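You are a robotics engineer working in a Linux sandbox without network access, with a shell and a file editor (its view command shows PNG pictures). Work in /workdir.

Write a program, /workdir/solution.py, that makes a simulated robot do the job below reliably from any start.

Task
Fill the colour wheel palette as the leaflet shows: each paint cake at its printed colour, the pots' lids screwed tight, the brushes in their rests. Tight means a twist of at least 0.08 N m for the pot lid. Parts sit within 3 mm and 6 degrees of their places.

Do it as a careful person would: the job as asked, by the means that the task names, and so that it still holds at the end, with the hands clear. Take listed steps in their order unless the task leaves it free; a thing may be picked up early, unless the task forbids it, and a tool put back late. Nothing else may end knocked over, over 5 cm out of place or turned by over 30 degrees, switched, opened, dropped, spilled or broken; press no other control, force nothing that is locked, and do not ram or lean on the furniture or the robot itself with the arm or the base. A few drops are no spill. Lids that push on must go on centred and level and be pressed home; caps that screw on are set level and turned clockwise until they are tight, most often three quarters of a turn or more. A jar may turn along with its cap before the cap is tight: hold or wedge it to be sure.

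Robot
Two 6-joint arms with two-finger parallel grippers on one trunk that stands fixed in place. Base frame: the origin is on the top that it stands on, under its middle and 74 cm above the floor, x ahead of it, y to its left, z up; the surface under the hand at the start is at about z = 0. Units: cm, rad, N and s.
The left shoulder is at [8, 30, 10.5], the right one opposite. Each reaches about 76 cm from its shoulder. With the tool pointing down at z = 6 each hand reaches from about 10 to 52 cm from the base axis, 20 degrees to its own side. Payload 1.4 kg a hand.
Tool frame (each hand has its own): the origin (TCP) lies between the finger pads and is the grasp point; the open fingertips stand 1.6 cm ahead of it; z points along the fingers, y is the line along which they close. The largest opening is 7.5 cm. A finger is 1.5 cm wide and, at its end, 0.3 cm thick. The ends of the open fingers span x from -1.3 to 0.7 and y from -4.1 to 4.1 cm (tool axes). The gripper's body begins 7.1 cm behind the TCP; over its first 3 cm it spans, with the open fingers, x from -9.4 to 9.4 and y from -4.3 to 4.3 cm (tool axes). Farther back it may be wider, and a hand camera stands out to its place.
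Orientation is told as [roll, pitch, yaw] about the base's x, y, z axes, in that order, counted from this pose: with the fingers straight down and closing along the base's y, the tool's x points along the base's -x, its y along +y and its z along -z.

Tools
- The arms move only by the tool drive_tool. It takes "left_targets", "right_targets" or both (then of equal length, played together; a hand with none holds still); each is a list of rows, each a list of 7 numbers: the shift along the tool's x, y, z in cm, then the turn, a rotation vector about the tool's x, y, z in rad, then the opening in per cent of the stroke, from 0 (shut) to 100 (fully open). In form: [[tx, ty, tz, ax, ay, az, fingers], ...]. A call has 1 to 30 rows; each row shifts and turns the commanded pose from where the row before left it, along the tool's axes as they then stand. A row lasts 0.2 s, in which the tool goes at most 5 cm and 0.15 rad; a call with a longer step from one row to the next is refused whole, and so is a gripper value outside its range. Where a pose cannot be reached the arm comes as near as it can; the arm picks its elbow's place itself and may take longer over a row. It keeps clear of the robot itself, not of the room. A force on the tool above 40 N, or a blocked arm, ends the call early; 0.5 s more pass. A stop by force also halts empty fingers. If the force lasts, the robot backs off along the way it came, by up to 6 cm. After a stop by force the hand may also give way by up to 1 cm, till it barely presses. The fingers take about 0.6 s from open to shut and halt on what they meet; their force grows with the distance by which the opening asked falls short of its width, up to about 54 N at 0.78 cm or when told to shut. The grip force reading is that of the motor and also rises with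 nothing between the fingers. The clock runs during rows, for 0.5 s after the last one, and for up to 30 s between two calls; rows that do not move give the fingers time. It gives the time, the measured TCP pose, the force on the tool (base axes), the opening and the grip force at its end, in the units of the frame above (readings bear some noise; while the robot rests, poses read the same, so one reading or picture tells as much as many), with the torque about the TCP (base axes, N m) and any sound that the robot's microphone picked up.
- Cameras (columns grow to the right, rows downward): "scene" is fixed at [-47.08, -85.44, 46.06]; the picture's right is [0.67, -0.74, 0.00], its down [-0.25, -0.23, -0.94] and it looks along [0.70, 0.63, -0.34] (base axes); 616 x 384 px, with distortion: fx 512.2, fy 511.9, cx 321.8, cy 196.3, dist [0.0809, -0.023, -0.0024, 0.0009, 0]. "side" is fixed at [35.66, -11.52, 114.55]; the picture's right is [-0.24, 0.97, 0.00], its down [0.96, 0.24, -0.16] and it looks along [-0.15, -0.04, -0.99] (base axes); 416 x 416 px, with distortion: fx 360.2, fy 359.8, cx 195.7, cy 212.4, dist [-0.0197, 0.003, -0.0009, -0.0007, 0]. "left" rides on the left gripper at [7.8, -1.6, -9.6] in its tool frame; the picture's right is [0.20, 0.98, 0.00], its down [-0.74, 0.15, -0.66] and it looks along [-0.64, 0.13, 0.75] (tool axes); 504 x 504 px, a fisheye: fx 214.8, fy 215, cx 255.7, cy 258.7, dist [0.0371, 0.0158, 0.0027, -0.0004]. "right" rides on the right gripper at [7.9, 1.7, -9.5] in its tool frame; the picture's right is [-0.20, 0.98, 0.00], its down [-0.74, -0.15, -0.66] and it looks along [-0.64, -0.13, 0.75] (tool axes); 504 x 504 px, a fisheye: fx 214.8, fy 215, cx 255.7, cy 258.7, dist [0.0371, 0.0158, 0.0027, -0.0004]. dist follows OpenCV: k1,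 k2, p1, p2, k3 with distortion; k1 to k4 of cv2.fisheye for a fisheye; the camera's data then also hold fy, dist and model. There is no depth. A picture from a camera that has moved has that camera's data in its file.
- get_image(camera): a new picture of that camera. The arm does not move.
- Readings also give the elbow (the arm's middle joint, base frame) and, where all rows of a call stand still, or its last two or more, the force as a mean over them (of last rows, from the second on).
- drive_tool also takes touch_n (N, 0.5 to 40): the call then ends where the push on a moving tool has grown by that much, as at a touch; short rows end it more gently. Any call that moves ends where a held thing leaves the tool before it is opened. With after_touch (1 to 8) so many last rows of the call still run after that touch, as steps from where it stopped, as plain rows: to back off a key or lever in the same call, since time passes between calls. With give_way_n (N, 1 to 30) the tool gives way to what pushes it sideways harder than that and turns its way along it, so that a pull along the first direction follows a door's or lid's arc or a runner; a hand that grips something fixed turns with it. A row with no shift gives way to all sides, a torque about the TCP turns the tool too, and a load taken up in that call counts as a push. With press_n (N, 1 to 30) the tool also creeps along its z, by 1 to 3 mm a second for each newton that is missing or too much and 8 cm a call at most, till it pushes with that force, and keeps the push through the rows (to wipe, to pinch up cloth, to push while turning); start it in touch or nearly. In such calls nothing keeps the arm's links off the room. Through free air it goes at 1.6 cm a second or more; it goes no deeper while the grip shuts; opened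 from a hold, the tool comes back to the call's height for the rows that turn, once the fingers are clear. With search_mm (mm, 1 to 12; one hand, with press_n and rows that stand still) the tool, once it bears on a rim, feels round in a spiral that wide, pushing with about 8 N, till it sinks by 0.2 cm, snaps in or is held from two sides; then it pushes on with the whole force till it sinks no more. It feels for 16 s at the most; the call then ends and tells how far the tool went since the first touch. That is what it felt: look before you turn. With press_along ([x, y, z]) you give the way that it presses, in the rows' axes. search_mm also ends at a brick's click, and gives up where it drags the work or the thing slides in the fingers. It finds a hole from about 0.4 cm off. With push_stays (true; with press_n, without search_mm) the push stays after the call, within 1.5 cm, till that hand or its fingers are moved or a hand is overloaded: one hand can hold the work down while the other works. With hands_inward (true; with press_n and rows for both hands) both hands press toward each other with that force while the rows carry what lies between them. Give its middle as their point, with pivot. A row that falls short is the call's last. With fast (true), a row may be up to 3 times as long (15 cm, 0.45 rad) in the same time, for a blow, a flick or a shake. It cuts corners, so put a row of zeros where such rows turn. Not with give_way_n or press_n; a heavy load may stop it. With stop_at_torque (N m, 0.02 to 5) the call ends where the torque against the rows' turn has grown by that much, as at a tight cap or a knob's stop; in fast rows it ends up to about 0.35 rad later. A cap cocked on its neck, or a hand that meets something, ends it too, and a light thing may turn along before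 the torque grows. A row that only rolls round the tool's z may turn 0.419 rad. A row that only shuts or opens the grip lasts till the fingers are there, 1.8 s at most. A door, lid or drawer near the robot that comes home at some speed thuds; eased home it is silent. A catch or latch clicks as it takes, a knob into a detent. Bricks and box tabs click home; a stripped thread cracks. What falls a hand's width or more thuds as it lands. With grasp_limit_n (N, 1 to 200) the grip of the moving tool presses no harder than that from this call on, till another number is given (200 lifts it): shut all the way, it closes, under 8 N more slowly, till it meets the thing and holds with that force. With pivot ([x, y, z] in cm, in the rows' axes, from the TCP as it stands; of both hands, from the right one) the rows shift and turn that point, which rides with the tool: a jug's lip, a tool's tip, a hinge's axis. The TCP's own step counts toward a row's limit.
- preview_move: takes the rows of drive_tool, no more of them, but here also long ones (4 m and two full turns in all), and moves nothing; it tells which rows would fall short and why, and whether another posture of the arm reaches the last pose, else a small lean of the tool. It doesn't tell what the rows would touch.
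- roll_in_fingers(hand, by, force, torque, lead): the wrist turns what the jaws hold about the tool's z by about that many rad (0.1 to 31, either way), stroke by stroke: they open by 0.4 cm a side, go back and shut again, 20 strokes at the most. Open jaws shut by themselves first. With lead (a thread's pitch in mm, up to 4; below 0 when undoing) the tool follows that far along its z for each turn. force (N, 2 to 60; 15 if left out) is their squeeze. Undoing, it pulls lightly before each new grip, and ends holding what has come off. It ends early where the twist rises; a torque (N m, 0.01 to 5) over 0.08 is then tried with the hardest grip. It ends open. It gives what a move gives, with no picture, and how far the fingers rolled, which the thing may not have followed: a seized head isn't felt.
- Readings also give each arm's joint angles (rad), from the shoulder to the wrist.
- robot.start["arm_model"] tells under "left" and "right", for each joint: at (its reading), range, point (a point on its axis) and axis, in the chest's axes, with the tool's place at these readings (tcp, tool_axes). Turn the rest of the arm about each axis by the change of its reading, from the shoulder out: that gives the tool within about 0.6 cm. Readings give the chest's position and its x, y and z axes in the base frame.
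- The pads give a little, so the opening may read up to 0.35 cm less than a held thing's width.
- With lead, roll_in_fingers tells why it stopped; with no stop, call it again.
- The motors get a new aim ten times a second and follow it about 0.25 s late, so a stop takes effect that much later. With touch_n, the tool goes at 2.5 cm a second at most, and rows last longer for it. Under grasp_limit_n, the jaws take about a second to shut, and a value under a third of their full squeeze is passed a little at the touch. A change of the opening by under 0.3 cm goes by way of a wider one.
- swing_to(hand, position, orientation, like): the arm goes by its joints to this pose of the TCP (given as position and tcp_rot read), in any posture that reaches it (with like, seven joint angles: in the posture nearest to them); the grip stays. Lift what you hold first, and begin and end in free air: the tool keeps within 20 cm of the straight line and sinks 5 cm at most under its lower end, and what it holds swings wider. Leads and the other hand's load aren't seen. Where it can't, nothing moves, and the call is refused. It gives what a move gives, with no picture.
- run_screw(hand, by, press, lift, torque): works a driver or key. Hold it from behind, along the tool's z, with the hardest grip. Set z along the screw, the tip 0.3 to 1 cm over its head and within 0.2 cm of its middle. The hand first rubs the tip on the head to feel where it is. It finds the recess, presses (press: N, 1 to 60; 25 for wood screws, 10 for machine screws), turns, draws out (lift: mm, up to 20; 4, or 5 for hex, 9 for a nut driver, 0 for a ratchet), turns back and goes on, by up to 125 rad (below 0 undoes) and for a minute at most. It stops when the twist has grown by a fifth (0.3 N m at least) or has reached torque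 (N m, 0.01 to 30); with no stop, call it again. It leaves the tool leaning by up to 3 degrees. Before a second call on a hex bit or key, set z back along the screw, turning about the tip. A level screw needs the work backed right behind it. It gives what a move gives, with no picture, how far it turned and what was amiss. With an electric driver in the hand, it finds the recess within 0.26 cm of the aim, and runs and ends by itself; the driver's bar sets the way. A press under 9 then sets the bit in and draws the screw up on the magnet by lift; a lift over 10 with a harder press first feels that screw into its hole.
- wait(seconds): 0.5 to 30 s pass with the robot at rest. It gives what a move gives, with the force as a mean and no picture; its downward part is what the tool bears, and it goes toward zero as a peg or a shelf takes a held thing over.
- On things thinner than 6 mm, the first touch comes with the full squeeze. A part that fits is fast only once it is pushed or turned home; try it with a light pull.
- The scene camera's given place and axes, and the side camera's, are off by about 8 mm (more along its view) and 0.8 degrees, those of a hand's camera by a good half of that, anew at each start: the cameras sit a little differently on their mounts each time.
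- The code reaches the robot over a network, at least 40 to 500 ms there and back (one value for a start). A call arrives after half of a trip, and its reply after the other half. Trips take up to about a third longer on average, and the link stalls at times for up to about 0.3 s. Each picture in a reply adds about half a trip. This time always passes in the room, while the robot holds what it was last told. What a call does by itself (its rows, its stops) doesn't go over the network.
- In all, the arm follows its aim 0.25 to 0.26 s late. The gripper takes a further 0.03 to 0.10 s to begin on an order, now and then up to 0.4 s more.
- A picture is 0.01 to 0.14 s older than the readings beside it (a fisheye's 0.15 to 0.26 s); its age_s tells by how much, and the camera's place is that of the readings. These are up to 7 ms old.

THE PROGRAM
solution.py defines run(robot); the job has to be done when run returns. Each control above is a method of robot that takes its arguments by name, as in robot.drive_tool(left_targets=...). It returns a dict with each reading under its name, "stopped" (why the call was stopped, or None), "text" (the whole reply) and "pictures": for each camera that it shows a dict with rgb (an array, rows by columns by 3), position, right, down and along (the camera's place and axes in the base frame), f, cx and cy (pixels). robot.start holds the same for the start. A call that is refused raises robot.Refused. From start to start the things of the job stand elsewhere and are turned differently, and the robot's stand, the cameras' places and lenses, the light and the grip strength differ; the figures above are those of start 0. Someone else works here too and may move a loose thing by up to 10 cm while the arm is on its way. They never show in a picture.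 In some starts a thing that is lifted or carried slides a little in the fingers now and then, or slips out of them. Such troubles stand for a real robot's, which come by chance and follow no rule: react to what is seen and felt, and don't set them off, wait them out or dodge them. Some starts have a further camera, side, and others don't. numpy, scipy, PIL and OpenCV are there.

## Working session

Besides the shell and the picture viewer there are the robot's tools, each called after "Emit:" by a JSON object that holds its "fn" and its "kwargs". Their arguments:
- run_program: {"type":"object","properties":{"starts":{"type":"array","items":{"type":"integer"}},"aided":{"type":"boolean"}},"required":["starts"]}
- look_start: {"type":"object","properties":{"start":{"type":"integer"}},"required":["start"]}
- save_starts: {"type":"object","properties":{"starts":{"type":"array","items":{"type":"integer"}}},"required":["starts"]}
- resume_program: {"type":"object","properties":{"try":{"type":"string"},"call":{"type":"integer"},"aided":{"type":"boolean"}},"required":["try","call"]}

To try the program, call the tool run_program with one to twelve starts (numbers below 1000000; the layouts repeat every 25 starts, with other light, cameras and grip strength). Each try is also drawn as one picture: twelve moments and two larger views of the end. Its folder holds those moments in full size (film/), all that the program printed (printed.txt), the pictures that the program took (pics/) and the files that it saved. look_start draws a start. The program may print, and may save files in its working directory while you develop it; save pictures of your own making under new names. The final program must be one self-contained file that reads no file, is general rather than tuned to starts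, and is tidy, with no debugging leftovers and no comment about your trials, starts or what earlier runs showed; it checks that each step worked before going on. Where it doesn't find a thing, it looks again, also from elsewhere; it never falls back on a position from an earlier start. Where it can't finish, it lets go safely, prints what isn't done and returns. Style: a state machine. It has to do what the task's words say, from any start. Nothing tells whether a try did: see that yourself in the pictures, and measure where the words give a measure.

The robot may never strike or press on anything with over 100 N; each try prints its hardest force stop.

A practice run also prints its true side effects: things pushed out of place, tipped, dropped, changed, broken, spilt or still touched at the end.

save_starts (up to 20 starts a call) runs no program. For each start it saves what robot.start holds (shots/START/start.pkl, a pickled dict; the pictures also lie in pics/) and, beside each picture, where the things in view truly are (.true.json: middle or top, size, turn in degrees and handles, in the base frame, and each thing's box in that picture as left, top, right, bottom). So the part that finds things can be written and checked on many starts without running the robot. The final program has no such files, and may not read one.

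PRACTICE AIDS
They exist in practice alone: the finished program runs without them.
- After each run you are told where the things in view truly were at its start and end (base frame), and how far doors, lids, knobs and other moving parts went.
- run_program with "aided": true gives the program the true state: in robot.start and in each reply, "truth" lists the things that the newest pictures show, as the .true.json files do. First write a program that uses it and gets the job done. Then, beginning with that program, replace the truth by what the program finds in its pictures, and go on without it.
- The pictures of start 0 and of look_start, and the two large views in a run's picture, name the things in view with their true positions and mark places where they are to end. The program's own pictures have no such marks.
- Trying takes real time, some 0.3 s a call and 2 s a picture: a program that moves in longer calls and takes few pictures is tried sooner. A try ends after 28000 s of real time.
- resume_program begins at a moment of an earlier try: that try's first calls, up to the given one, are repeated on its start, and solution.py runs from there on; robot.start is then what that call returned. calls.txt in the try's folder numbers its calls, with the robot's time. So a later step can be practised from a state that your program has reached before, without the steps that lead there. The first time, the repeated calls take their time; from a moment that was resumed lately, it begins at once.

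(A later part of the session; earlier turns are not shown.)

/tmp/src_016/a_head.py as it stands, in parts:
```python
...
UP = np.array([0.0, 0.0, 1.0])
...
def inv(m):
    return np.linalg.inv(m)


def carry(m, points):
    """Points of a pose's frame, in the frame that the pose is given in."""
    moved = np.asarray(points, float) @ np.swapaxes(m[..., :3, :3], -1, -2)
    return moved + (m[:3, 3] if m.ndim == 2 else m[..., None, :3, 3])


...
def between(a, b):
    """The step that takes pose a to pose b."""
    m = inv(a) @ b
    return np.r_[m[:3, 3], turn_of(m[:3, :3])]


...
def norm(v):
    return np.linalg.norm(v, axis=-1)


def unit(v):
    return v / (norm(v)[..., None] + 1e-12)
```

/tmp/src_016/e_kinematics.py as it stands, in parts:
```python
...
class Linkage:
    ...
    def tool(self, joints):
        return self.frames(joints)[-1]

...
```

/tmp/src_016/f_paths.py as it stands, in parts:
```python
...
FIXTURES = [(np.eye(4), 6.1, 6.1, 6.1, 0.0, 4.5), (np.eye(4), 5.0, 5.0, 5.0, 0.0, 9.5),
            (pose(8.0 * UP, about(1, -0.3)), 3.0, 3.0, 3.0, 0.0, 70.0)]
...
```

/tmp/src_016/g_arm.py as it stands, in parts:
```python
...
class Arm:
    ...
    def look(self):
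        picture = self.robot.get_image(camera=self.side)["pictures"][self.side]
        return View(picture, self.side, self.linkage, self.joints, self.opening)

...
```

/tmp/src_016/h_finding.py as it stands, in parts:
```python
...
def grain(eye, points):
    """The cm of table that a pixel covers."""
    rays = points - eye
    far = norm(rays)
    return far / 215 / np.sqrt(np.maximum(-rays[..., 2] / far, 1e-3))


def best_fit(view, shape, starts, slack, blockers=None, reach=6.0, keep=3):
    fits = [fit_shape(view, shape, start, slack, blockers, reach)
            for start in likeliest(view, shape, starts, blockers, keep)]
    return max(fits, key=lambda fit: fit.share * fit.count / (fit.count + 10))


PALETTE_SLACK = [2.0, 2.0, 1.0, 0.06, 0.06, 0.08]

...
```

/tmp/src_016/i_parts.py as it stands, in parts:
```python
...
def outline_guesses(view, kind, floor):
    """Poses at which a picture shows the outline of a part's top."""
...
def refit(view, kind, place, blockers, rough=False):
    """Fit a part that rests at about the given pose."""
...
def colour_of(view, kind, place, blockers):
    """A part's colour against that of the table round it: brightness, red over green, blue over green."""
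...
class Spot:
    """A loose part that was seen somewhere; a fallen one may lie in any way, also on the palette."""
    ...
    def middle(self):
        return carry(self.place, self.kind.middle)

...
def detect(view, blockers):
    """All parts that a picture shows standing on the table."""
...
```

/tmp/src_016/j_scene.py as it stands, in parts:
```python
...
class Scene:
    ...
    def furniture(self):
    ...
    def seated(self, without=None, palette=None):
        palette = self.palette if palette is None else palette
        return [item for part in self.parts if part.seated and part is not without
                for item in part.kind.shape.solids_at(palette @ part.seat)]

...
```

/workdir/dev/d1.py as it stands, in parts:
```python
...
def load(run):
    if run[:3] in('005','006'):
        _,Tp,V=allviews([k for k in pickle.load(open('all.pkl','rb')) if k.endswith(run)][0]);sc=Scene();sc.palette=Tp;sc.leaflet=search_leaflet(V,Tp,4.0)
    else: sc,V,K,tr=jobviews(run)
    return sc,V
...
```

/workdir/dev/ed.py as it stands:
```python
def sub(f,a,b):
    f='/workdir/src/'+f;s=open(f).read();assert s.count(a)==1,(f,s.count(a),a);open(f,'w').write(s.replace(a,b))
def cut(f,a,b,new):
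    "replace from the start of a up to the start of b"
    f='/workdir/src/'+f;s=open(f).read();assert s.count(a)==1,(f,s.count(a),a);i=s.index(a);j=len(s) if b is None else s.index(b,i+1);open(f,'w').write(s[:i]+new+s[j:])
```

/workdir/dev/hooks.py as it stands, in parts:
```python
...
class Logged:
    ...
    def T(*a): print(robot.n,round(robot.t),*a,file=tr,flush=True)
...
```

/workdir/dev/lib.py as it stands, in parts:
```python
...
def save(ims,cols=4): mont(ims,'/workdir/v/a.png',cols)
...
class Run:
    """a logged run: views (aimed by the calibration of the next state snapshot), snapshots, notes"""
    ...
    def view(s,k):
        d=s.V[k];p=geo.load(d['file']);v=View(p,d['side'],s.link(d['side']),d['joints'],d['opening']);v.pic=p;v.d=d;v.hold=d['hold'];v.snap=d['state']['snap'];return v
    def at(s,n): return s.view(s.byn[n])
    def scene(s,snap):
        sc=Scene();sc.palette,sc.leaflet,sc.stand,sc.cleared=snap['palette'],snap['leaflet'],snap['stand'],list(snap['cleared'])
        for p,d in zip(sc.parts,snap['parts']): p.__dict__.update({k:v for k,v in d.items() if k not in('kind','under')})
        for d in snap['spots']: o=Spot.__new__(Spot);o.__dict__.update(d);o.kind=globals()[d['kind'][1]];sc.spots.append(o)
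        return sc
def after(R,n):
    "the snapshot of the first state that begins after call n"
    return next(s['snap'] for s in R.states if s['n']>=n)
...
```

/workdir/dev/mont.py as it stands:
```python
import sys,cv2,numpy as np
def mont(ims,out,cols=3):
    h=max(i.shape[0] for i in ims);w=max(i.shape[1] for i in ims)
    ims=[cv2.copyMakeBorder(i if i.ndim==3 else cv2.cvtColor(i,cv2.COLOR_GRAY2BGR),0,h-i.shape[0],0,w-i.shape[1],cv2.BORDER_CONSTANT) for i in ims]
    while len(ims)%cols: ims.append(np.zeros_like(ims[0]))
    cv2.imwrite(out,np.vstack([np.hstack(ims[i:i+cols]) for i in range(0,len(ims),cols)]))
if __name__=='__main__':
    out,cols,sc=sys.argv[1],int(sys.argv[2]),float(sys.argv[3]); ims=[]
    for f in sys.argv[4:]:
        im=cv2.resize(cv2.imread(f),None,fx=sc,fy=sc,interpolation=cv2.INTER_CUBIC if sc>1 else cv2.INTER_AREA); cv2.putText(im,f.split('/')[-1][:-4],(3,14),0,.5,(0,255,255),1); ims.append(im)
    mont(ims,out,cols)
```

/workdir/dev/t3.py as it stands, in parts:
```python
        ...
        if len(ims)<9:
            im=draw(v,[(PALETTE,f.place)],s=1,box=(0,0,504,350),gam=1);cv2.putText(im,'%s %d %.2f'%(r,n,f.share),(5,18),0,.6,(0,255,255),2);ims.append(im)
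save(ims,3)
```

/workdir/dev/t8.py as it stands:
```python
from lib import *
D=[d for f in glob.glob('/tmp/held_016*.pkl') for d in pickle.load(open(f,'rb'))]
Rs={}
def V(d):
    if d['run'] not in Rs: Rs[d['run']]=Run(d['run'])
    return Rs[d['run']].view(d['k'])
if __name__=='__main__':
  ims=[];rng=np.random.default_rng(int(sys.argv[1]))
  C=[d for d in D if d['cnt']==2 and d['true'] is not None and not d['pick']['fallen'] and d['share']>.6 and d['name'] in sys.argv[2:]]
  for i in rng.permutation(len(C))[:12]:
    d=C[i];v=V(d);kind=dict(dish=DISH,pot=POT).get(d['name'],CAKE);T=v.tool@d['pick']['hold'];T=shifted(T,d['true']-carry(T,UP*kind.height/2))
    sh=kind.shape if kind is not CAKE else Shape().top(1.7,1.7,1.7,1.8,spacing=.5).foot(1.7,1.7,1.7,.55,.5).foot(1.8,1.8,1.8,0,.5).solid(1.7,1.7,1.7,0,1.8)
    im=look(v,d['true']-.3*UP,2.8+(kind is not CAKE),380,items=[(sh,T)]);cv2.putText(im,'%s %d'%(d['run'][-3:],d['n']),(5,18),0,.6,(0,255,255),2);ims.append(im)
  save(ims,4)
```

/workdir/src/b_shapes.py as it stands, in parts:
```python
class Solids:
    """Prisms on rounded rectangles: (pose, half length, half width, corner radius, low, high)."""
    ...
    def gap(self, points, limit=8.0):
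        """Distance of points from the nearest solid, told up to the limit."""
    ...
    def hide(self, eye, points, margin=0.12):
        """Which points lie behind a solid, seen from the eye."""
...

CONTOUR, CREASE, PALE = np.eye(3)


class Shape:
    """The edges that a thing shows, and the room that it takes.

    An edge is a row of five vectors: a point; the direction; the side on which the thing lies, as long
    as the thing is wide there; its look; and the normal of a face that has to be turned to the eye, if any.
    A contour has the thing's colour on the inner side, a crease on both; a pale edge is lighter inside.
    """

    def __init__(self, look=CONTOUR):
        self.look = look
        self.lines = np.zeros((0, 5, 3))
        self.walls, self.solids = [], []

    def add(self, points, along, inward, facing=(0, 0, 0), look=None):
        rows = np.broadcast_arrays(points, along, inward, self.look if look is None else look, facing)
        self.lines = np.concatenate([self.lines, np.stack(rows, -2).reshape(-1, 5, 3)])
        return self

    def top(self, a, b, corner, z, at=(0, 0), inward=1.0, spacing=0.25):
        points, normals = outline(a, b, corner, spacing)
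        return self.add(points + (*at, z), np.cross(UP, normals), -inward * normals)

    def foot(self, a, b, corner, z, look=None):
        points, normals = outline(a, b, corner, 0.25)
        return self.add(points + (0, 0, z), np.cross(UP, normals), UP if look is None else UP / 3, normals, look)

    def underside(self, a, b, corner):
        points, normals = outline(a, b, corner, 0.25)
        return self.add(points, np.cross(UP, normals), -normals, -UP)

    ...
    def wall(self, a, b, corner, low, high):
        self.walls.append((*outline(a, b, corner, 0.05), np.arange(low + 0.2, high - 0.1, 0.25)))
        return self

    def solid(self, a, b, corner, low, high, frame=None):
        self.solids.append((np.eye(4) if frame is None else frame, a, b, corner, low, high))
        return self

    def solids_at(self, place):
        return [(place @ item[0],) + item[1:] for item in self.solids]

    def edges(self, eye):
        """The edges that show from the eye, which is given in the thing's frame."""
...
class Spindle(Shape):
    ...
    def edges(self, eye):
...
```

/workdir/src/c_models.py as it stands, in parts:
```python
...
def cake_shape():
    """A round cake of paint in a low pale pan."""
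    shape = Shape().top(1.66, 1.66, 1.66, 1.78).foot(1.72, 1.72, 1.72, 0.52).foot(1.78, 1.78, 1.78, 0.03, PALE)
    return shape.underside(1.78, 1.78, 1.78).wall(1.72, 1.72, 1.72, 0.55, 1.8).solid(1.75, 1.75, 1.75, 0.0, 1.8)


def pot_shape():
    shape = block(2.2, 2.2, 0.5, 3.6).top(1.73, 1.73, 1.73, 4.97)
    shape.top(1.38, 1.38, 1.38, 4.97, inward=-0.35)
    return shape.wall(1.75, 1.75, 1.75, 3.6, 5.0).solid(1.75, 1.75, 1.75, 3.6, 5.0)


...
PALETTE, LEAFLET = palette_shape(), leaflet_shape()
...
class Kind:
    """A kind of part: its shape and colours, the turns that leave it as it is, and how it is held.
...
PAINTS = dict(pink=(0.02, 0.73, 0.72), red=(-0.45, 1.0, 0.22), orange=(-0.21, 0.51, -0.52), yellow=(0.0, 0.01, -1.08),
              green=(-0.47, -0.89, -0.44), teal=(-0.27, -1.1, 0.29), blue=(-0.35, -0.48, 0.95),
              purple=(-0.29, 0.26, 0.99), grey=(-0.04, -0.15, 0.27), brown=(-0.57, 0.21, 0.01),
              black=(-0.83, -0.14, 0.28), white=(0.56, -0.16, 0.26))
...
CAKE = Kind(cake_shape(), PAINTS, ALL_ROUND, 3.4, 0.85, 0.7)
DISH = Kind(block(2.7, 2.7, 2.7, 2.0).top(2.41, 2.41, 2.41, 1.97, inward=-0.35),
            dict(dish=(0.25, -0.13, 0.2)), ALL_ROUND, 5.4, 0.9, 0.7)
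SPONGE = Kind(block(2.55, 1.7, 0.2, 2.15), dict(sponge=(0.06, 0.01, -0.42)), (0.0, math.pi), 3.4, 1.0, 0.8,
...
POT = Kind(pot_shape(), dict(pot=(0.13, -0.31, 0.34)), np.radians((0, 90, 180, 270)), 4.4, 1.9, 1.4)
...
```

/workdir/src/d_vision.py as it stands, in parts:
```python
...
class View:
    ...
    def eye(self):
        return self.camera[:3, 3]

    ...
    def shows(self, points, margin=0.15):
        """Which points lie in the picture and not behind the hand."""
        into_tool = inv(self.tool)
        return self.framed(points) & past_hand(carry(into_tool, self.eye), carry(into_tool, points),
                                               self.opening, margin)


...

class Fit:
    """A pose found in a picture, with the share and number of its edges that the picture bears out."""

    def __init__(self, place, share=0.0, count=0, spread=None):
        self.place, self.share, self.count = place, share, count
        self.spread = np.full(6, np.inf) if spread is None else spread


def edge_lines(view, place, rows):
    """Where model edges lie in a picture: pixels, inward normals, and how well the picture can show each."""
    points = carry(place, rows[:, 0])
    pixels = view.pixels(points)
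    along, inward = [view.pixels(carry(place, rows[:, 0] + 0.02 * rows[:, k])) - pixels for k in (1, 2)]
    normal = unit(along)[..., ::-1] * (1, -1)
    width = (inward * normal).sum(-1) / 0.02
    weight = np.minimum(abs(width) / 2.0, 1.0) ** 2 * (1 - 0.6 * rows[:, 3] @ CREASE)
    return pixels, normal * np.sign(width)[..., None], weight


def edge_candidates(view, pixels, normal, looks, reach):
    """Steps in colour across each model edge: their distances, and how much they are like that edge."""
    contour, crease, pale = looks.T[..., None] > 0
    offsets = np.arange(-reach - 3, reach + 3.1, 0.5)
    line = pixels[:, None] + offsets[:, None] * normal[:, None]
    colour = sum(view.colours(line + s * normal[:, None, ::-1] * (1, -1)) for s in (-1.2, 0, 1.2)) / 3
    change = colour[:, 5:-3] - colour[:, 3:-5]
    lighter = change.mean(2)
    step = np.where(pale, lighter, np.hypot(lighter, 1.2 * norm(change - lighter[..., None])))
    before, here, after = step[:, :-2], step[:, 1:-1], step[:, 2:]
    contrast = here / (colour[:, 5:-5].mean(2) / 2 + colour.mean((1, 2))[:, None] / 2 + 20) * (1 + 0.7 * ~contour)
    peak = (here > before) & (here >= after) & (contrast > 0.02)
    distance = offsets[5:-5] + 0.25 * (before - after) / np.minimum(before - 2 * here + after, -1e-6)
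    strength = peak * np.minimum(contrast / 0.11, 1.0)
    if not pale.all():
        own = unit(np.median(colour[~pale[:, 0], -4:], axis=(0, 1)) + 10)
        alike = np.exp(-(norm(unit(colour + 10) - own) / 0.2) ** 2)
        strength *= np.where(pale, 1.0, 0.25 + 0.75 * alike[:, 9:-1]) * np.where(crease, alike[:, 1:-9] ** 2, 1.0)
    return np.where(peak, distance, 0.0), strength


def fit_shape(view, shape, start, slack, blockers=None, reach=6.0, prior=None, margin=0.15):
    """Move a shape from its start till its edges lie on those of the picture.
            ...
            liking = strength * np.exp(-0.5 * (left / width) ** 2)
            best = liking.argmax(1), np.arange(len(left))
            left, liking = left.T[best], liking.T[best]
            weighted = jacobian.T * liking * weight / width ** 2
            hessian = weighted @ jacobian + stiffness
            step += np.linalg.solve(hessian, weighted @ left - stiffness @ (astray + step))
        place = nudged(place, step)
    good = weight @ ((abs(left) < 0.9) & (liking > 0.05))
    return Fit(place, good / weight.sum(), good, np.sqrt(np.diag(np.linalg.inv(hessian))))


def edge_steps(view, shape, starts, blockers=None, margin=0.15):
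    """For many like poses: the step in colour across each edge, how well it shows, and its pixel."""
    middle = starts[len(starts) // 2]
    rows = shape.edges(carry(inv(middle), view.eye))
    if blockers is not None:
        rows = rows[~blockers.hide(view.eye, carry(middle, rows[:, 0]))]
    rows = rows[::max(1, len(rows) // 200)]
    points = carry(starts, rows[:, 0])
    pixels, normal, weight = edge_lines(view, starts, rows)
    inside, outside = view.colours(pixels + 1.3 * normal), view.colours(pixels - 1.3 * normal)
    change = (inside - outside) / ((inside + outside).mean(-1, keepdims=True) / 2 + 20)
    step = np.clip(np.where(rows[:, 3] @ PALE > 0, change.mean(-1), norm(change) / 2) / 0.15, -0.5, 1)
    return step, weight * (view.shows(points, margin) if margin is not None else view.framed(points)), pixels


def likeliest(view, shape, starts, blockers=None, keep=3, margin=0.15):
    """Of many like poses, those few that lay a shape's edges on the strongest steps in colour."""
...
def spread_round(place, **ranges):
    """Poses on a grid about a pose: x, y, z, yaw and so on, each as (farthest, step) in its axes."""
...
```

View /workdir/v/a.png

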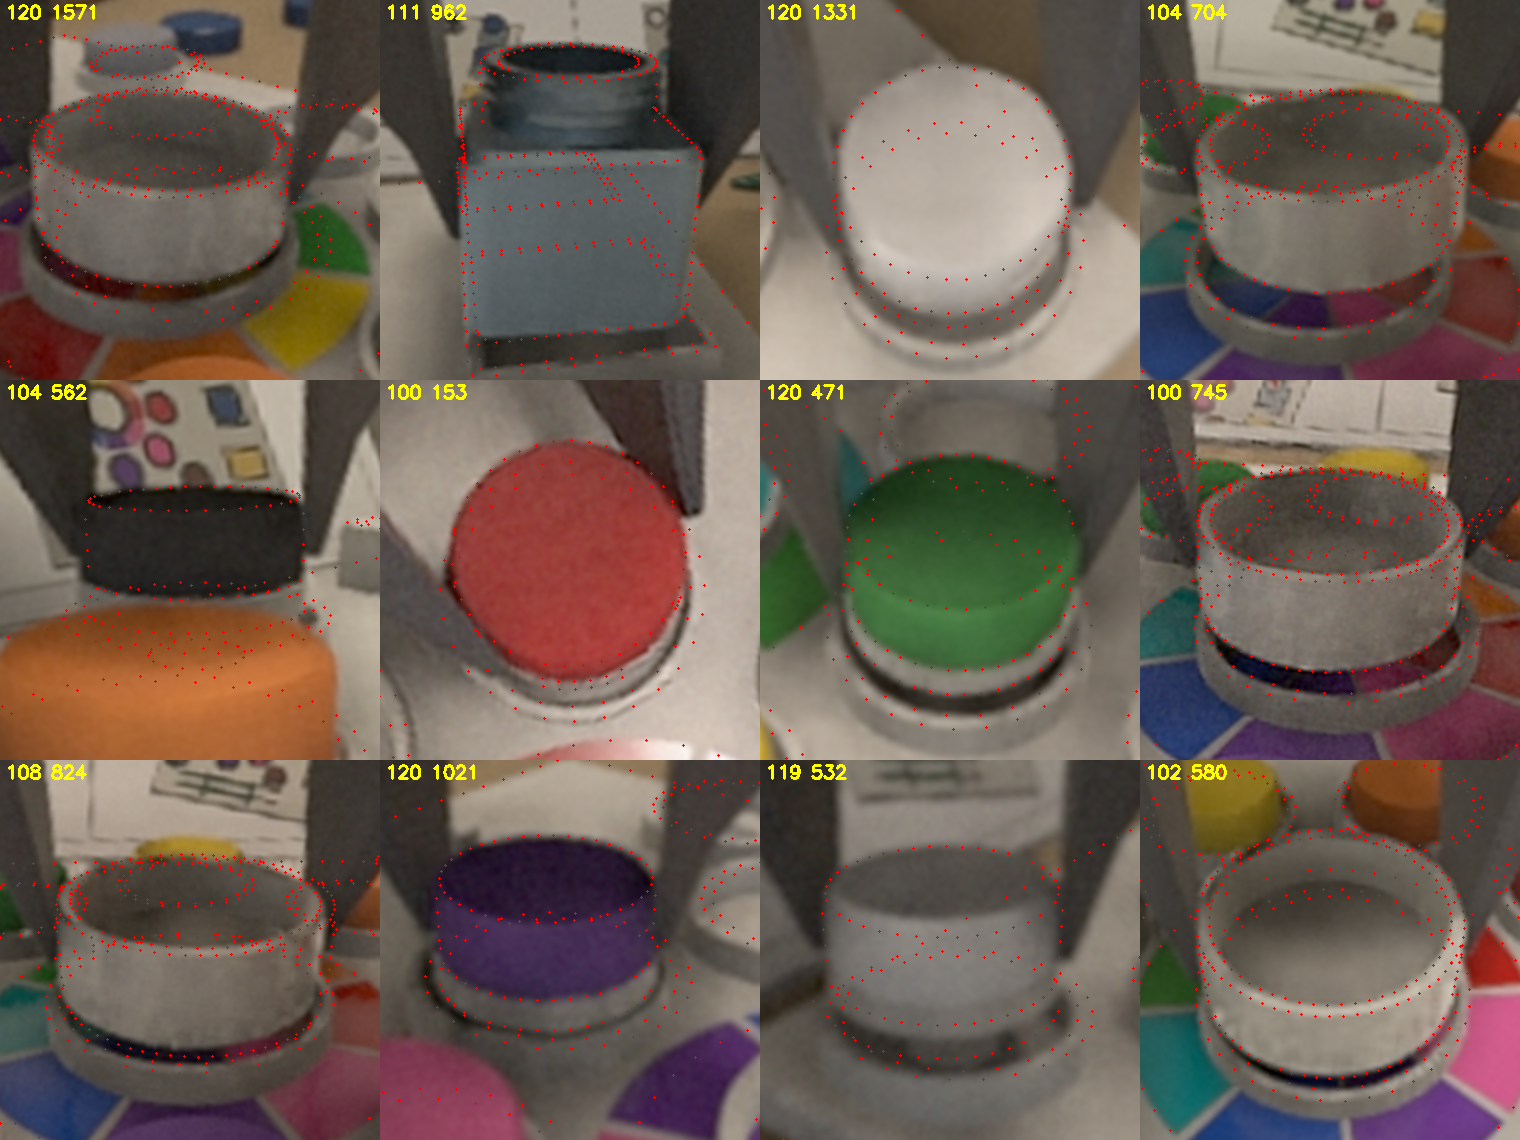

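```bash
cd /workdir/dev && python - <<'E'
from ed import *
cut('d_vision.py','class Fit:','def edge_lines','''class Fit:
    """A pose found in a picture, with the share and number of its edges that the picture bears out.

    merit also tells how strong and how near these edges are, and how likely the pose was.
    """

    def __init__(self, place, share=0.0, count=0.0, merit=0.0):
        self.place, self.share, self.count, self.merit = place, share, count, merit


def best_of(fits):
    return max(fits, key=lambda fit: fit.merit)


''')
sub('d_vision.py','''    return Fit(place, good / weight.sum(), good, np.sqrt(np.diag(np.linalg.inv(hessian))))''','''    unlikely = np.square(between(prior, place) / slack).sum()
    return Fit(place, good / weight.sum(), good, (weight @ liking - 0.3 * unlikely) / (weight.sum() + 5))''')
cut('h_finding.py','def best_fit','PALETTE_SLACK = ','''def best_fit(view, shape, starts, slack, blockers=None, reach=6.0, keep=3, prior=None):
    return best_of(fit_shape(view, shape, start, slack, blockers, reach, prior)
                   for start in likeliest(view, shape, starts, blockers, keep))


''')
cut('c_models.py','DISH = Kind(','            dict(dish','''DISH = Kind(dish_shape(), ''')
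sub('c_models.py','DISH = Kind(dish_shape(),             dict(dish','DISH = Kind(dish_shape(), dict(dish')
sub('c_models.py','def pot_shape','''def dish_shape():
    shape = Shape().top(2.63, 2.63, 2.63, 1.98).top(2.42, 2.42, 2.42, 1.98, inward=-0.35).foot(2.66, 2.66, 2.66, 0.03)
    return shape.underside(2.66, 2.66, 2.66).wall(2.69, 2.69, 2.69, 0.0, 2.0).solid(2.7, 2.7, 2.7, 0.0, 2.0)


def pot_shape''')
E
cat > t10.py <<'E'
from t8 import *
import collections
C=[d for d in D if d['true'] is not None and not d['pick']['fallen'] and d['cnt']<100 and d['t']['tilt']<6 and d['run'][-3:]!='105' and d['cnt']<=2]
out=[]
for d in C:
    v=V(d);kind=dict(dish=DISH,pot=POT).get(d['name'],CAKE);sc=Rs[d['run']].scene(v.snap)
    f=fit_shape(v,PALETTE,d['pal'],PALETTE_SLACK,Solids(sc.seated()+FIXTURES+kind.shape.solids_at(v.tool@v.hold)),3.)
    if f.share<.6: continue
    true=carry(f.place@inv(d['pal']),d['true']);T=v.tool@d['pick']['hold'];row=[]
    fw=unit(v.tool[:3,0]*(1,1,0));sd=np.cross(UP,fw)
    for sl,reach in (((.25,.05,.25,.004,.02,.004),2.5),((.25,.05,.25,.004,.04,.004),2.5),((.25,.05,.25,.004,.04,.004),4.),((.3,.05,.18,.004,.04,.01),2.5)):
        g=best_fit(v,kind.shape,spread_round(T,x=(.9,.12),z=(.6,.2)),sl,None,reach,5,T)
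        e=true-carry(g.place,UP*(kind.height+.02)/2);row.append((e@fw,e@sd,e[2],g.share,g.merit))
    out.append((d['run'][-3:],d['n'],d['name'],math.degrees(math.asin(v.tool[2,0])),f.share,f.count,np.array(row)))
pickle.dump(out,open('/tmp/t10.pkl','wb'))
for nm in (('grey',),('white',),('black','brown'),'pink red orange yellow green teal blue purple'.split(),('dish',),('pot',)):
    a=np.array([o[-1] for o in out if o[2] in nm]);print(nm[0],len(a))
    for j in range(a.shape[1]): print('   mean',a[:,j].mean(0).round(2),'sd',a[:,j,:3].std(0).round(3),'max',abs(a[:,j,:3]).max(0).round(2),'min',a[:,j,3:].min(0).round(2))
E
time python t10.py
```

```text
grey 24
   mean [-0.06 -0.02  0.    0.95  0.77] sd [0.061 0.041 0.042] max [0.19 0.11 0.1 ] min [0.89 0.62]
   mean [-0.07 -0.02 -0.01  0.95  0.78] sd [0.064 0.041 0.043] max [0.2  0.11 0.1 ] min [0.86 0.62]
   mean [-0.07 -0.02 -0.01  0.96  0.78] sd [0.064 0.042 0.043] max [0.21 0.11 0.1 ] min [0.86 0.61]
   mean [-0.07 -0.02 -0.    0.95  0.77] sd [0.063 0.042 0.044] max [0.21 0.11 0.11] min [0.9  0.61]
white 39
   mean [-0.09 -0.   -0.08  0.89  0.7 ] sd [0.148 0.043 0.145] max [0.47 0.09 0.55] min [0.68 0.55]
   mean [-0.11  0.   -0.1   0.91  0.71] sd [0.16  0.043 0.163] max [0.47 0.09 0.58] min [0.71 0.58]
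   mean [-0.11  0.   -0.1   0.9   0.71] sd [0.16  0.043 0.16 ] max [0.46 0.09 0.54] min [0.67 0.58]
   mean [-0.1  -0.   -0.09  0.91  0.71] sd [0.15  0.043 0.147] max [0.45 0.09 0.52] min [0.7  0.58]
black 55
   mean [ 0.02 -0.    0.01  0.96  0.8 ] sd [0.092 0.046 0.044] max [0.34 0.11 0.11] min [0.71 0.57]
   mean [ 0.02 -0.    0.01  0.96  0.8 ] sd [0.094 0.047 0.044] max [0.32 0.1  0.11] min [0.71 0.57]
   mean [ 0.02 -0.    0.    0.96  0.8 ] sd [0.095 0.046 0.045] max [0.32 0.1  0.11] min [0.71 0.57]
   mean [ 0.02 -0.01  0.01  0.96  0.8 ] sd [0.097 0.046 0.048] max [0.33 0.1  0.12] min [0.71 0.56]
pink 190
   mean [ 0.02 -0.01  0.02  0.95  0.8 ] sd [0.067 0.042 0.054] max [0.25 0.13 0.28] min [0.74 0.57]
   mean [ 0.01 -0.01  0.01  0.96  0.81] sd [0.071 0.044 0.082] max [0.26 0.13 0.56] min [0.75 0.59]
   mean [ 0.01 -0.01  0.01  0.96  0.81] sd [0.071 0.044 0.082] max [0.26 0.13 0.56] min [0.78 0.6 ]
   mean [ 0.02 -0.01  0.02  0.96  0.8 ] sd [0.071 0.044 0.08 ] max [0.25 0.13 0.54] min [0.73 0.57]
dish 27
   mean [ 0.08 -0.02  0.08  0.77  0.6 ] sd [0.097 0.039 0.052] max [0.44 0.12 0.22] min [0.63 0.48]
   mean [ 0.09 -0.02  0.1   0.78  0.61] sd [0.091 0.039 0.045] max [0.44 0.12 0.22] min [0.64 0.49]
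   mean [ 0.1  -0.03  0.1   0.78  0.62] sd [0.091 0.039 0.048] max [0.45 0.12 0.22] min [0.65 0.49]
   mean [ 0.1  -0.03  0.1   0.78  0.61] sd [0.101 0.04  0.05 ] max [0.46 0.12 0.23] min [0.64 0.49]
pot 42
   mean [0.04 0.01 0.01 0.79 0.64] sd [0.071 0.049 0.066] max [0.26 0.11 0.21] min [0.54 0.47]
   mean [0.04 0.01 0.01 0.78 0.64] sd [0.071 0.049 0.065] max [0.26 0.11 0.21] min [0.52 0.47]
   mean [0.04 0.01 0.01 0.79 0.64] sd [0.072 0.051 0.062] max [0.27 0.11 0.18] min [0.55 0.47]
   mean [0.02 0.01 0.   0.8  0.65] sd [0.139 0.052 0.064] max [0.78 0.11 0.21] min [0.51 0.44]
real	1m8.258s
user	1m7.418s
sys	0m0.972s
```

```bash
cd /workdir/dev && cat > t11.py <<'E'
from t8 import *
out=[o for o in pickle.load(open('/tmp/t10.pkl','rb')) if o[2] in sys.argv[1:]];out.sort(key=lambda o:-norm(o[-1][0,:3]));ims=[];seen=set()
for o in out:
    if (o[0],o[1]//25) in seen: continue
    seen.add((o[0],o[1]//25))
    d=next(d for d in D if d['run'][-3:]==o[0] and d['n']==o[1]);v=V(d);kind=dict(dish=DISH,pot=POT).get(d['name'],CAKE);T=v.tool@d['pick']['hold']
    g=best_fit(v,kind.shape,spread_round(T,x=(.9,.12),z=(.6,.2)),(.25,.05,.25,.004,.02,.004),None,2.5,5,T)
    rows=kind.shape.edges(carry(inv(g.place),v.eye));rows=rows[v.shows(carry(g.place,rows[:,0]))]
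    im=look(v,d['true']-.3*UP,2.6+(kind is not CAKE),380,items=[(rows[:,0],g.place)]);cv2.putText(im,'%s %d'%(d['run'][-3:],d['n']),(5,18),0,.6,(0,255,255),2);ims.append(im)
    print(o[:3],'pitch %d pal %.2f'%(o[3],o[4]),o[-1][0].round(2),'tilt',d['t']['tilt'],between(T,g.place)[:3].round(2))
    if len(ims)==8: break
save(ims,4)
E
python t11.py white
```

```text
('120', 1299, 'white') pitch 9 pal 0.90 [-0.42  0.02 -0.55  0.79  0.62] tilt 1 [-0.27  0.06  0.38]
('120', 1331, 'white') pitch 9 pal 0.90 [-0.47  0.07 -0.5   0.86  0.65] tilt 1 [-0.27  0.07  0.42]
('120', 1364, 'white') pitch 12 pal 0.89 [-0.4   0.08 -0.44  0.78  0.62] tilt 1 [-0.31  0.05  0.41]
('120', 1497, 'white') pitch 11 pal 0.93 [-0.38 -0.   -0.31  0.73  0.63] tilt 3 [-0.03  0.02  0.2 ]
('120', 1304, 'white') pitch 8 pal 0.94 [-0.21 -0.09 -0.15  0.73  0.59] tilt 1 [-0.02 -0.04  0.02]
('120', 1424, 'white') pitch 12 pal 0.89 [-0.19 -0.04 -0.09  0.74  0.59] tilt 3 [-0.15 -0.03  0.11]
('111', 732, 'white') pitch -13 pal 0.78 [-0.18 -0.02 -0.04  0.97  0.72] tilt 3 [ 0.22  0.04 -0.18]
('111', 678, 'white') pitch -12 pal 0.77 [-0.14 -0.03 -0.1   0.93  0.67] tilt 2 [-0.11  0.05  0.2 ]
```

View /workdir/v/a.png

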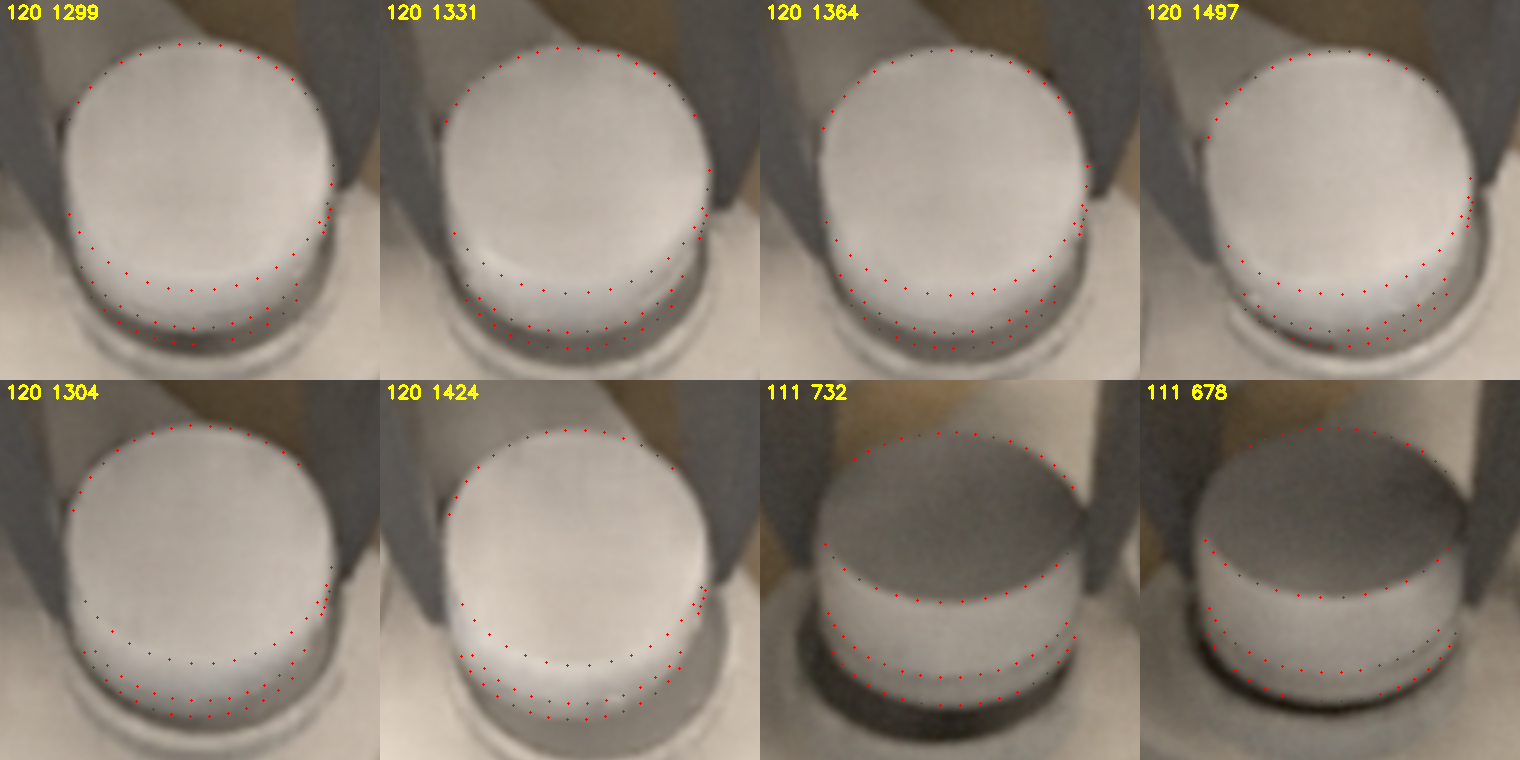

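```bash
cd /workdir/dev && python - <<'E'
from ed import *
sub('b_shapes.py','''CONTOUR, CREASE, PALE = np.eye(3)
''','''# How an edge looks: 1 or -1 if it is lighter or darker inside, and whether the thing's colour is inside and outside.
CONTOUR, CREASE, PALE, PAINT = (0, 1, 0), (0, 1, 1), (1, 0, 0), (-1, 1, 0)
''')
sub('b_shapes.py','''
    A contour has the thing's colour on the inner side, a crease on both; a pale edge is lighter inside.
''','\n')
sub('b_shapes.py','def foot(self, a, b, corner, z, look=None)','def foot(self, a, b, corner, z, look=CONTOUR)')
sub('b_shapes.py','UP if look is None else UP / 3','UP / 3 if look is PALE else UP')
sub('c_models.py','.foot(1.72, 1.72, 1.72, 0.52)','.foot(1.72, 1.72, 1.72, 0.52, PAINT)')
sub('d_vision.py','(1 - 0.6 * rows[:, 3] @ CREASE)','(1 - 0.6 * rows[:, 3, 2])')
sub('d_vision.py','contour, crease, pale = looks.T[..., None] > 0','sign, inside, outside = looks.T[..., None]')
sub('d_vision.py','step = np.where(pale, lighter, np.hypot(lighter, 1.2 * norm(change - lighter[..., None])))','step = np.hypot(lighter * (lighter * sign >= 0), 1.2 * inside * norm(change - lighter[..., None]))')
sub('d_vision.py',' * (1 + 0.7 * ~contour)',' * (1.7 - 0.7 * (inside - outside))')
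cut('d_vision.py','    if not pale.all():','    return np.where(peak','''    if inside.any():
        own = unit(np.median(colour[inside[:, 0] > 0, -4:], axis=(0, 1)) + 10)
        alike = np.exp(-(norm(unit(colour + 10) - own) / 0.2) ** 2)
        strength *= (0.25 + 0.75 * alike[:, 9:-1]) ** inside * alike[:, 1:-9] ** (2 * outside)
''')
sub('d_vision.py','np.where(rows[:, 3] @ PALE > 0, change.mean(-1), norm(change) / 2)','np.where(rows[:, 3, 1], norm(change) / 2, change.mean(-1))')
E
sed -i 's/for sl,reach in .*/for sl,mg in (((.25,.05,.25,.004,.02,.004),.15),((.25,.05,.25,.004,.02,.004),.05),((.25,.05,.25,.004,.02,.004),-.05)):/; s/g=best_fit.*/g=best_of(fit_shape(v,kind.shape,s,sl,None,2.5,T,mg) for s in likeliest(v,kind.shape,spread_round(T,x=(.9,.12),z=(.6,.2)),None,4))/' t10.py; python t10.py
```

```text
grey 24
   mean [-0.06 -0.02  0.    0.95  0.77] sd [0.061 0.041 0.041] max [0.18 0.11 0.1 ] min [0.89 0.61]
   mean [-0.07 -0.02 -0.    0.93  0.75] sd [0.06  0.042 0.036] max [0.18 0.11 0.07] min [0.81 0.63]
   mean [-0.07 -0.02 -0.    0.92  0.74] sd [0.071 0.04  0.036] max [0.22 0.1  0.08] min [0.82 0.63]
white 39
   mean [-0.12 -0.01 -0.08  0.65  0.53] sd [0.221 0.04  0.156] max [0.89 0.09 0.64] min [0.53 0.44]
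   mean [-0.08 -0.01 -0.05  0.66  0.55] sd [0.109 0.04  0.074] max [0.3  0.09 0.21] min [0.55 0.48]
   mean [-0.07 -0.02 -0.04  0.68  0.57] sd [0.099 0.041 0.06 ] max [0.26 0.09 0.19] min [0.59 0.49]
black 55
   mean [ 0.02 -0.    0.01  0.96  0.8 ] sd [0.09  0.046 0.045] max [0.31 0.11 0.11] min [0.71 0.57]
   mean [ 0.01 -0.    0.    0.93  0.77] sd [0.087 0.044 0.045] max [0.27 0.1  0.11] min [0.68 0.55]
   mean [ 0.01 -0.   -0.    0.92  0.77] sd [0.086 0.044 0.043] max [0.28 0.11 0.11] min [0.7  0.57]
pink 190
   mean [ 0.02 -0.01  0.02  0.95  0.8 ] sd [0.068 0.044 0.068] max [0.25 0.14 0.63] min [0.76 0.57]
   mean [ 0.01 -0.01  0.02  0.94  0.79] sd [0.067 0.043 0.048] max [0.26 0.14 0.25] min [0.75 0.6 ]
   mean [ 0.01 -0.01  0.02  0.94  0.79] sd [0.061 0.042 0.044] max [0.27 0.13 0.21] min [0.66 0.59]
dish 27
   mean [ 0.08 -0.02  0.09  0.77  0.6 ] sd [0.095 0.039 0.049] max [0.44 0.12 0.22] min [0.63 0.48]
   mean [ 0.07 -0.02  0.08  0.76  0.61] sd [0.106 0.039 0.059] max [0.44 0.12 0.22] min [0.6  0.51]
   mean [ 0.06 -0.02  0.07  0.78  0.63] sd [0.103 0.037 0.053] max [0.44 0.11 0.22] min [0.63 0.52]
pot 42
   mean [0.04 0.01 0.01 0.79 0.64] sd [0.071 0.048 0.065] max [0.26 0.11 0.21] min [0.54 0.47]
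   mean [0.04 0.01 0.   0.78 0.64] sd [0.078 0.052 0.066] max [0.29 0.11 0.22] min [0.54 0.46]
   mean [ 0.02  0.02 -0.01  0.77  0.63] sd [0.059 0.055 0.061] max [0.15 0.13 0.19] min [0.55 0.46]
```

```bash
cd /workdir/dev && python - <<'E'
from ed import *
sub('d_vision.py','''    step = np.hypot(lighter * (lighter * sign >= 0), 1.2 * inside * norm(change - lighter[..., None]))
''','''    tint = 1.2 * inside * norm(change - lighter[..., None])
    step = np.hypot(lighter, tint)
    fitting = np.where(lighter * sign >= 0, 1.0, np.clip(3 * tint / (step + 1e-6) - 0.8, 0.15, 1.0) * inside)
''')
sub('d_vision.py','strength = peak * np.minimum(contrast / 0.11, 1.0)','strength = peak * np.minimum(contrast / 0.11, 1.0) * fitting[:, 1:-1]')
E
sed -i 's/for sl,mg in .*/for sl,mg in (((.25,.05,.25,.004,.02,.004),-.05),((.25,.05,.25,.004,.04,.01),-.05)):/' t10.py; python t10.py
cat > t12.py <<'E'
"detection on all views against the truth"
from lib import *
import collections
def job(r):
    R=Run(r);res=[]
    for k,d in enumerate(R.V):
        if d['state']['name'] not in('search','calibrate','find_palette','reach') or d['state']['snap']['palette'] is None: continue
        if d['state']['name']=='reach' and k%2: continue
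        v=R.view(k);sn=after(R,max(d['n'],70));sc=R.scene(sn);sc.parts=R.scene(v.snap).parts
        found=detect(v,Solids(sc.furniture()+sc.seated()));used=set()
        for t in d['truth']:
            if 'palette' in t['name'] or t['foot_top_z'][0]>.1: continue
            c=np.array(t['centre']);kind=CAKE if 'cake' in t['name'] else DISH if 'dish' in t['name'] else POT
            ring=c+UP*kind.height/2+np.r_[np.eye(3),-np.eye(3)]*(1.7,1.7,0)
            m=[s for s in found if s.kind is kind and norm(s.middle[:2]-c[:2])<2.];used|=set(map(id,m))
            if v.shows(ring,.4).all(): res.append((r,d['n'],t['name'].split()[0],grain(v.eye,c),bool(m)))
        for s in found:
            if id(s) not in used and s.kind in(CAKE,DISH,POT): res.append((r,d['n'],'FALSE',s.coarse,min(s.kind.colours,key=s.unlike),s.middle))
        res+=[(r,d['n'],'other',s.coarse,list(s.kind.colours)[0],s.middle) for s in found if s.kind not in(CAKE,DISH,POT)]
    return res
if __name__=='__main__':
    from multiprocessing import Pool
    res=sum(Pool(2).map(job,sys.argv[1:]),[]);pickle.dump(res,open('/tmp/t12.pkl','wb'))
    for nm in list(PAINTS)+['mixing','water']:
        print(nm,*['%d/%d'%(sum(x[4] for x in res if x[2]==nm and a<x[3]<=b),sum(1 for x in res if x[2]==nm and a<x[3]<=b)) for a,b in((0,.1),(.1,.14),(.14,.18),(.18,.22))],end=' | ')
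    print('\nfalse',[(x[0][-3:],x[1],x[4],round(x[3],2)) for x in res if x[2]=='FALSE'][:30]);print(collections.Counter(x[4] for x in res if x[2]=='other'))
E
time OMP_NUM_THREADS=1 python t12.py 016_start100 016_start102 016_start103 016_start119 016_start111 016_start108
```

```text
grey 24
   mean [-0.07 -0.02 -0.    0.92  0.74] sd [0.071 0.04  0.037] max [0.22 0.1  0.08] min [0.82 0.63]
   mean [-0.08 -0.02 -0.01  0.92  0.74] sd [0.074 0.039 0.038] max [0.23 0.1  0.1 ] min [0.82 0.63]
white 39
   mean [-0.07 -0.02 -0.04  0.86  0.59] sd [0.102 0.04  0.061] max [0.28 0.09 0.19] min [0.66 0.51]
   mean [-0.08 -0.01 -0.05  0.87  0.59] sd [0.103 0.04  0.066] max [0.28 0.09 0.22] min [0.7  0.51]
black 55
   mean [ 0.01 -0.   -0.    0.92  0.77] sd [0.086 0.044 0.043] max [0.28 0.11 0.11] min [0.7  0.57]
   mean [ 0.   -0.   -0.01  0.92  0.77] sd [0.089 0.044 0.043] max [0.28 0.1  0.11] min [0.69 0.57]
pink 190
   mean [ 0.01 -0.01  0.02  0.94  0.79] sd [0.061 0.042 0.044] max [0.27 0.13 0.21] min [0.66 0.59]
   mean [ 0.   -0.01  0.01  0.94  0.8 ] sd [0.061 0.042 0.047] max [0.28 0.14 0.31] min [0.68 0.58]
dish 27
   mean [ 0.06 -0.02  0.07  0.78  0.63] sd [0.103 0.037 0.053] max [0.44 0.11 0.22] min [0.63 0.52]
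   mean [ 0.07 -0.02  0.08  0.78  0.64] sd [0.101 0.038 0.052] max [0.44 0.11 0.22] min [0.63 0.52]
pot 42
   mean [ 0.02  0.02 -0.01  0.77  0.63] sd [0.059 0.055 0.061] max [0.15 0.13 0.19] min [0.55 0.46]
   mean [ 0.02  0.01 -0.01  0.78  0.64] sd [0.06  0.055 0.061] max [0.15 0.12 0.2 ] min [0.54 0.47]
pink 5/6 8/8 3/5 1/2 | red 7/7 4/5 2/4 0/2 | orange 7/8 9/11 5/6 1/1 | yellow 4/4 5/8 4/6 3/3 | green 4/5 7/8 0/0 0/0 | teal 7/7 5/5 2/4 0/0 | blue 6/7 10/11 3/5 1/3 | purple 7/8 8/9 4/10 1/3 | grey 10/10 3/6 1/3 0/3 | brown 8/8 10/14 6/9 1/1 | black 4/5 3/8 3/6 7/8 | white 14/16 16/16 16/17 9/11 | mixing 10/11 3/8 7/10 7/8 | water 11/22 5/12 9/14 2/2 | 
false [('102', 677, 'black', np.float64(0.09)), ('102', 719, 'black', np.float64(0.09)), ('103', 753, 'black', np.float64(0.1)), ('108', 106, 'grey', np.float64(0.08))]
Counter({'lid': 49, 'brush': 47, 'sponge': 18})
real	3m37.408s
user	7m4.131s
sys	0m1.411s
```

```bash
cd /workdir/dev && cat > t13.py <<'E'
from lib import *
res=pickle.load(open('/tmp/t12.pkl','rb'));Rs={};ims=[]
import collections;why=collections.Counter()
for r,n,nm,g,ok in [x for x in res if len(x)==5]:
    if ok or g>.15: continue
    R=Rs.setdefault(r,None) or Run(r);Rs[r]=R;v=R.at(n);sn=after(R,max(n,70));sc=R.scene(sn);sc.parts=R.scene(v.snap).parts;B=Solids(sc.furniture()+sc.seated())
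    t=min([t for t in v.d['truth'] if t['name'].startswith(nm)],key=lambda t:abs(grain(v.eye,np.array(t['centre']))-g));c=np.array(t['centre']);kind=dict(mixing=DISH,water=POT).get(nm,CAKE)
    G=[p for p in outline_guesses(v,kind,0.) if norm(p[:2,3]-c[:2])<1.6];items=[]
    if not G: w='noguess'
    else:
        p=G[0];col=colour_of(v,kind,p,B);m=carry(p,kind.middle)[None]
        if col is None: w='nocolour'
        elif B.gap(m)[0]<1 or B.hide(v.eye,m+.8*UP)[0]: w='blocked'
        elif min(map(Spot(kind,p,col,1).unlike,kind.colours))>3.6: w='unlike %s'%col.round(2)
        else: f=refit(v,kind,p,B,True);w='fit %.2f %d'%(f.share,f.count);items=[(kind.shape,f.place)]
    why[w.split()[0]]+=1
    if w!='blocked':
      im=look(v,c,5,250,items=items);cv2.putText(im,'%s %d %.2f'%(r[-3:],n,g),(5,18),0,.5,(0,255,255),1);cv2.putText(im,w,(5,38),0,.5,(0,255,255),1);ims.append(im)
print(why);save(ims[::max(1,len(ims)//24)][:24],6)
E
python t13.py
```

```text
Counter({'blocked': 32, 'nocolour': 18, 'fit': 9, 'noguess': 5})
```

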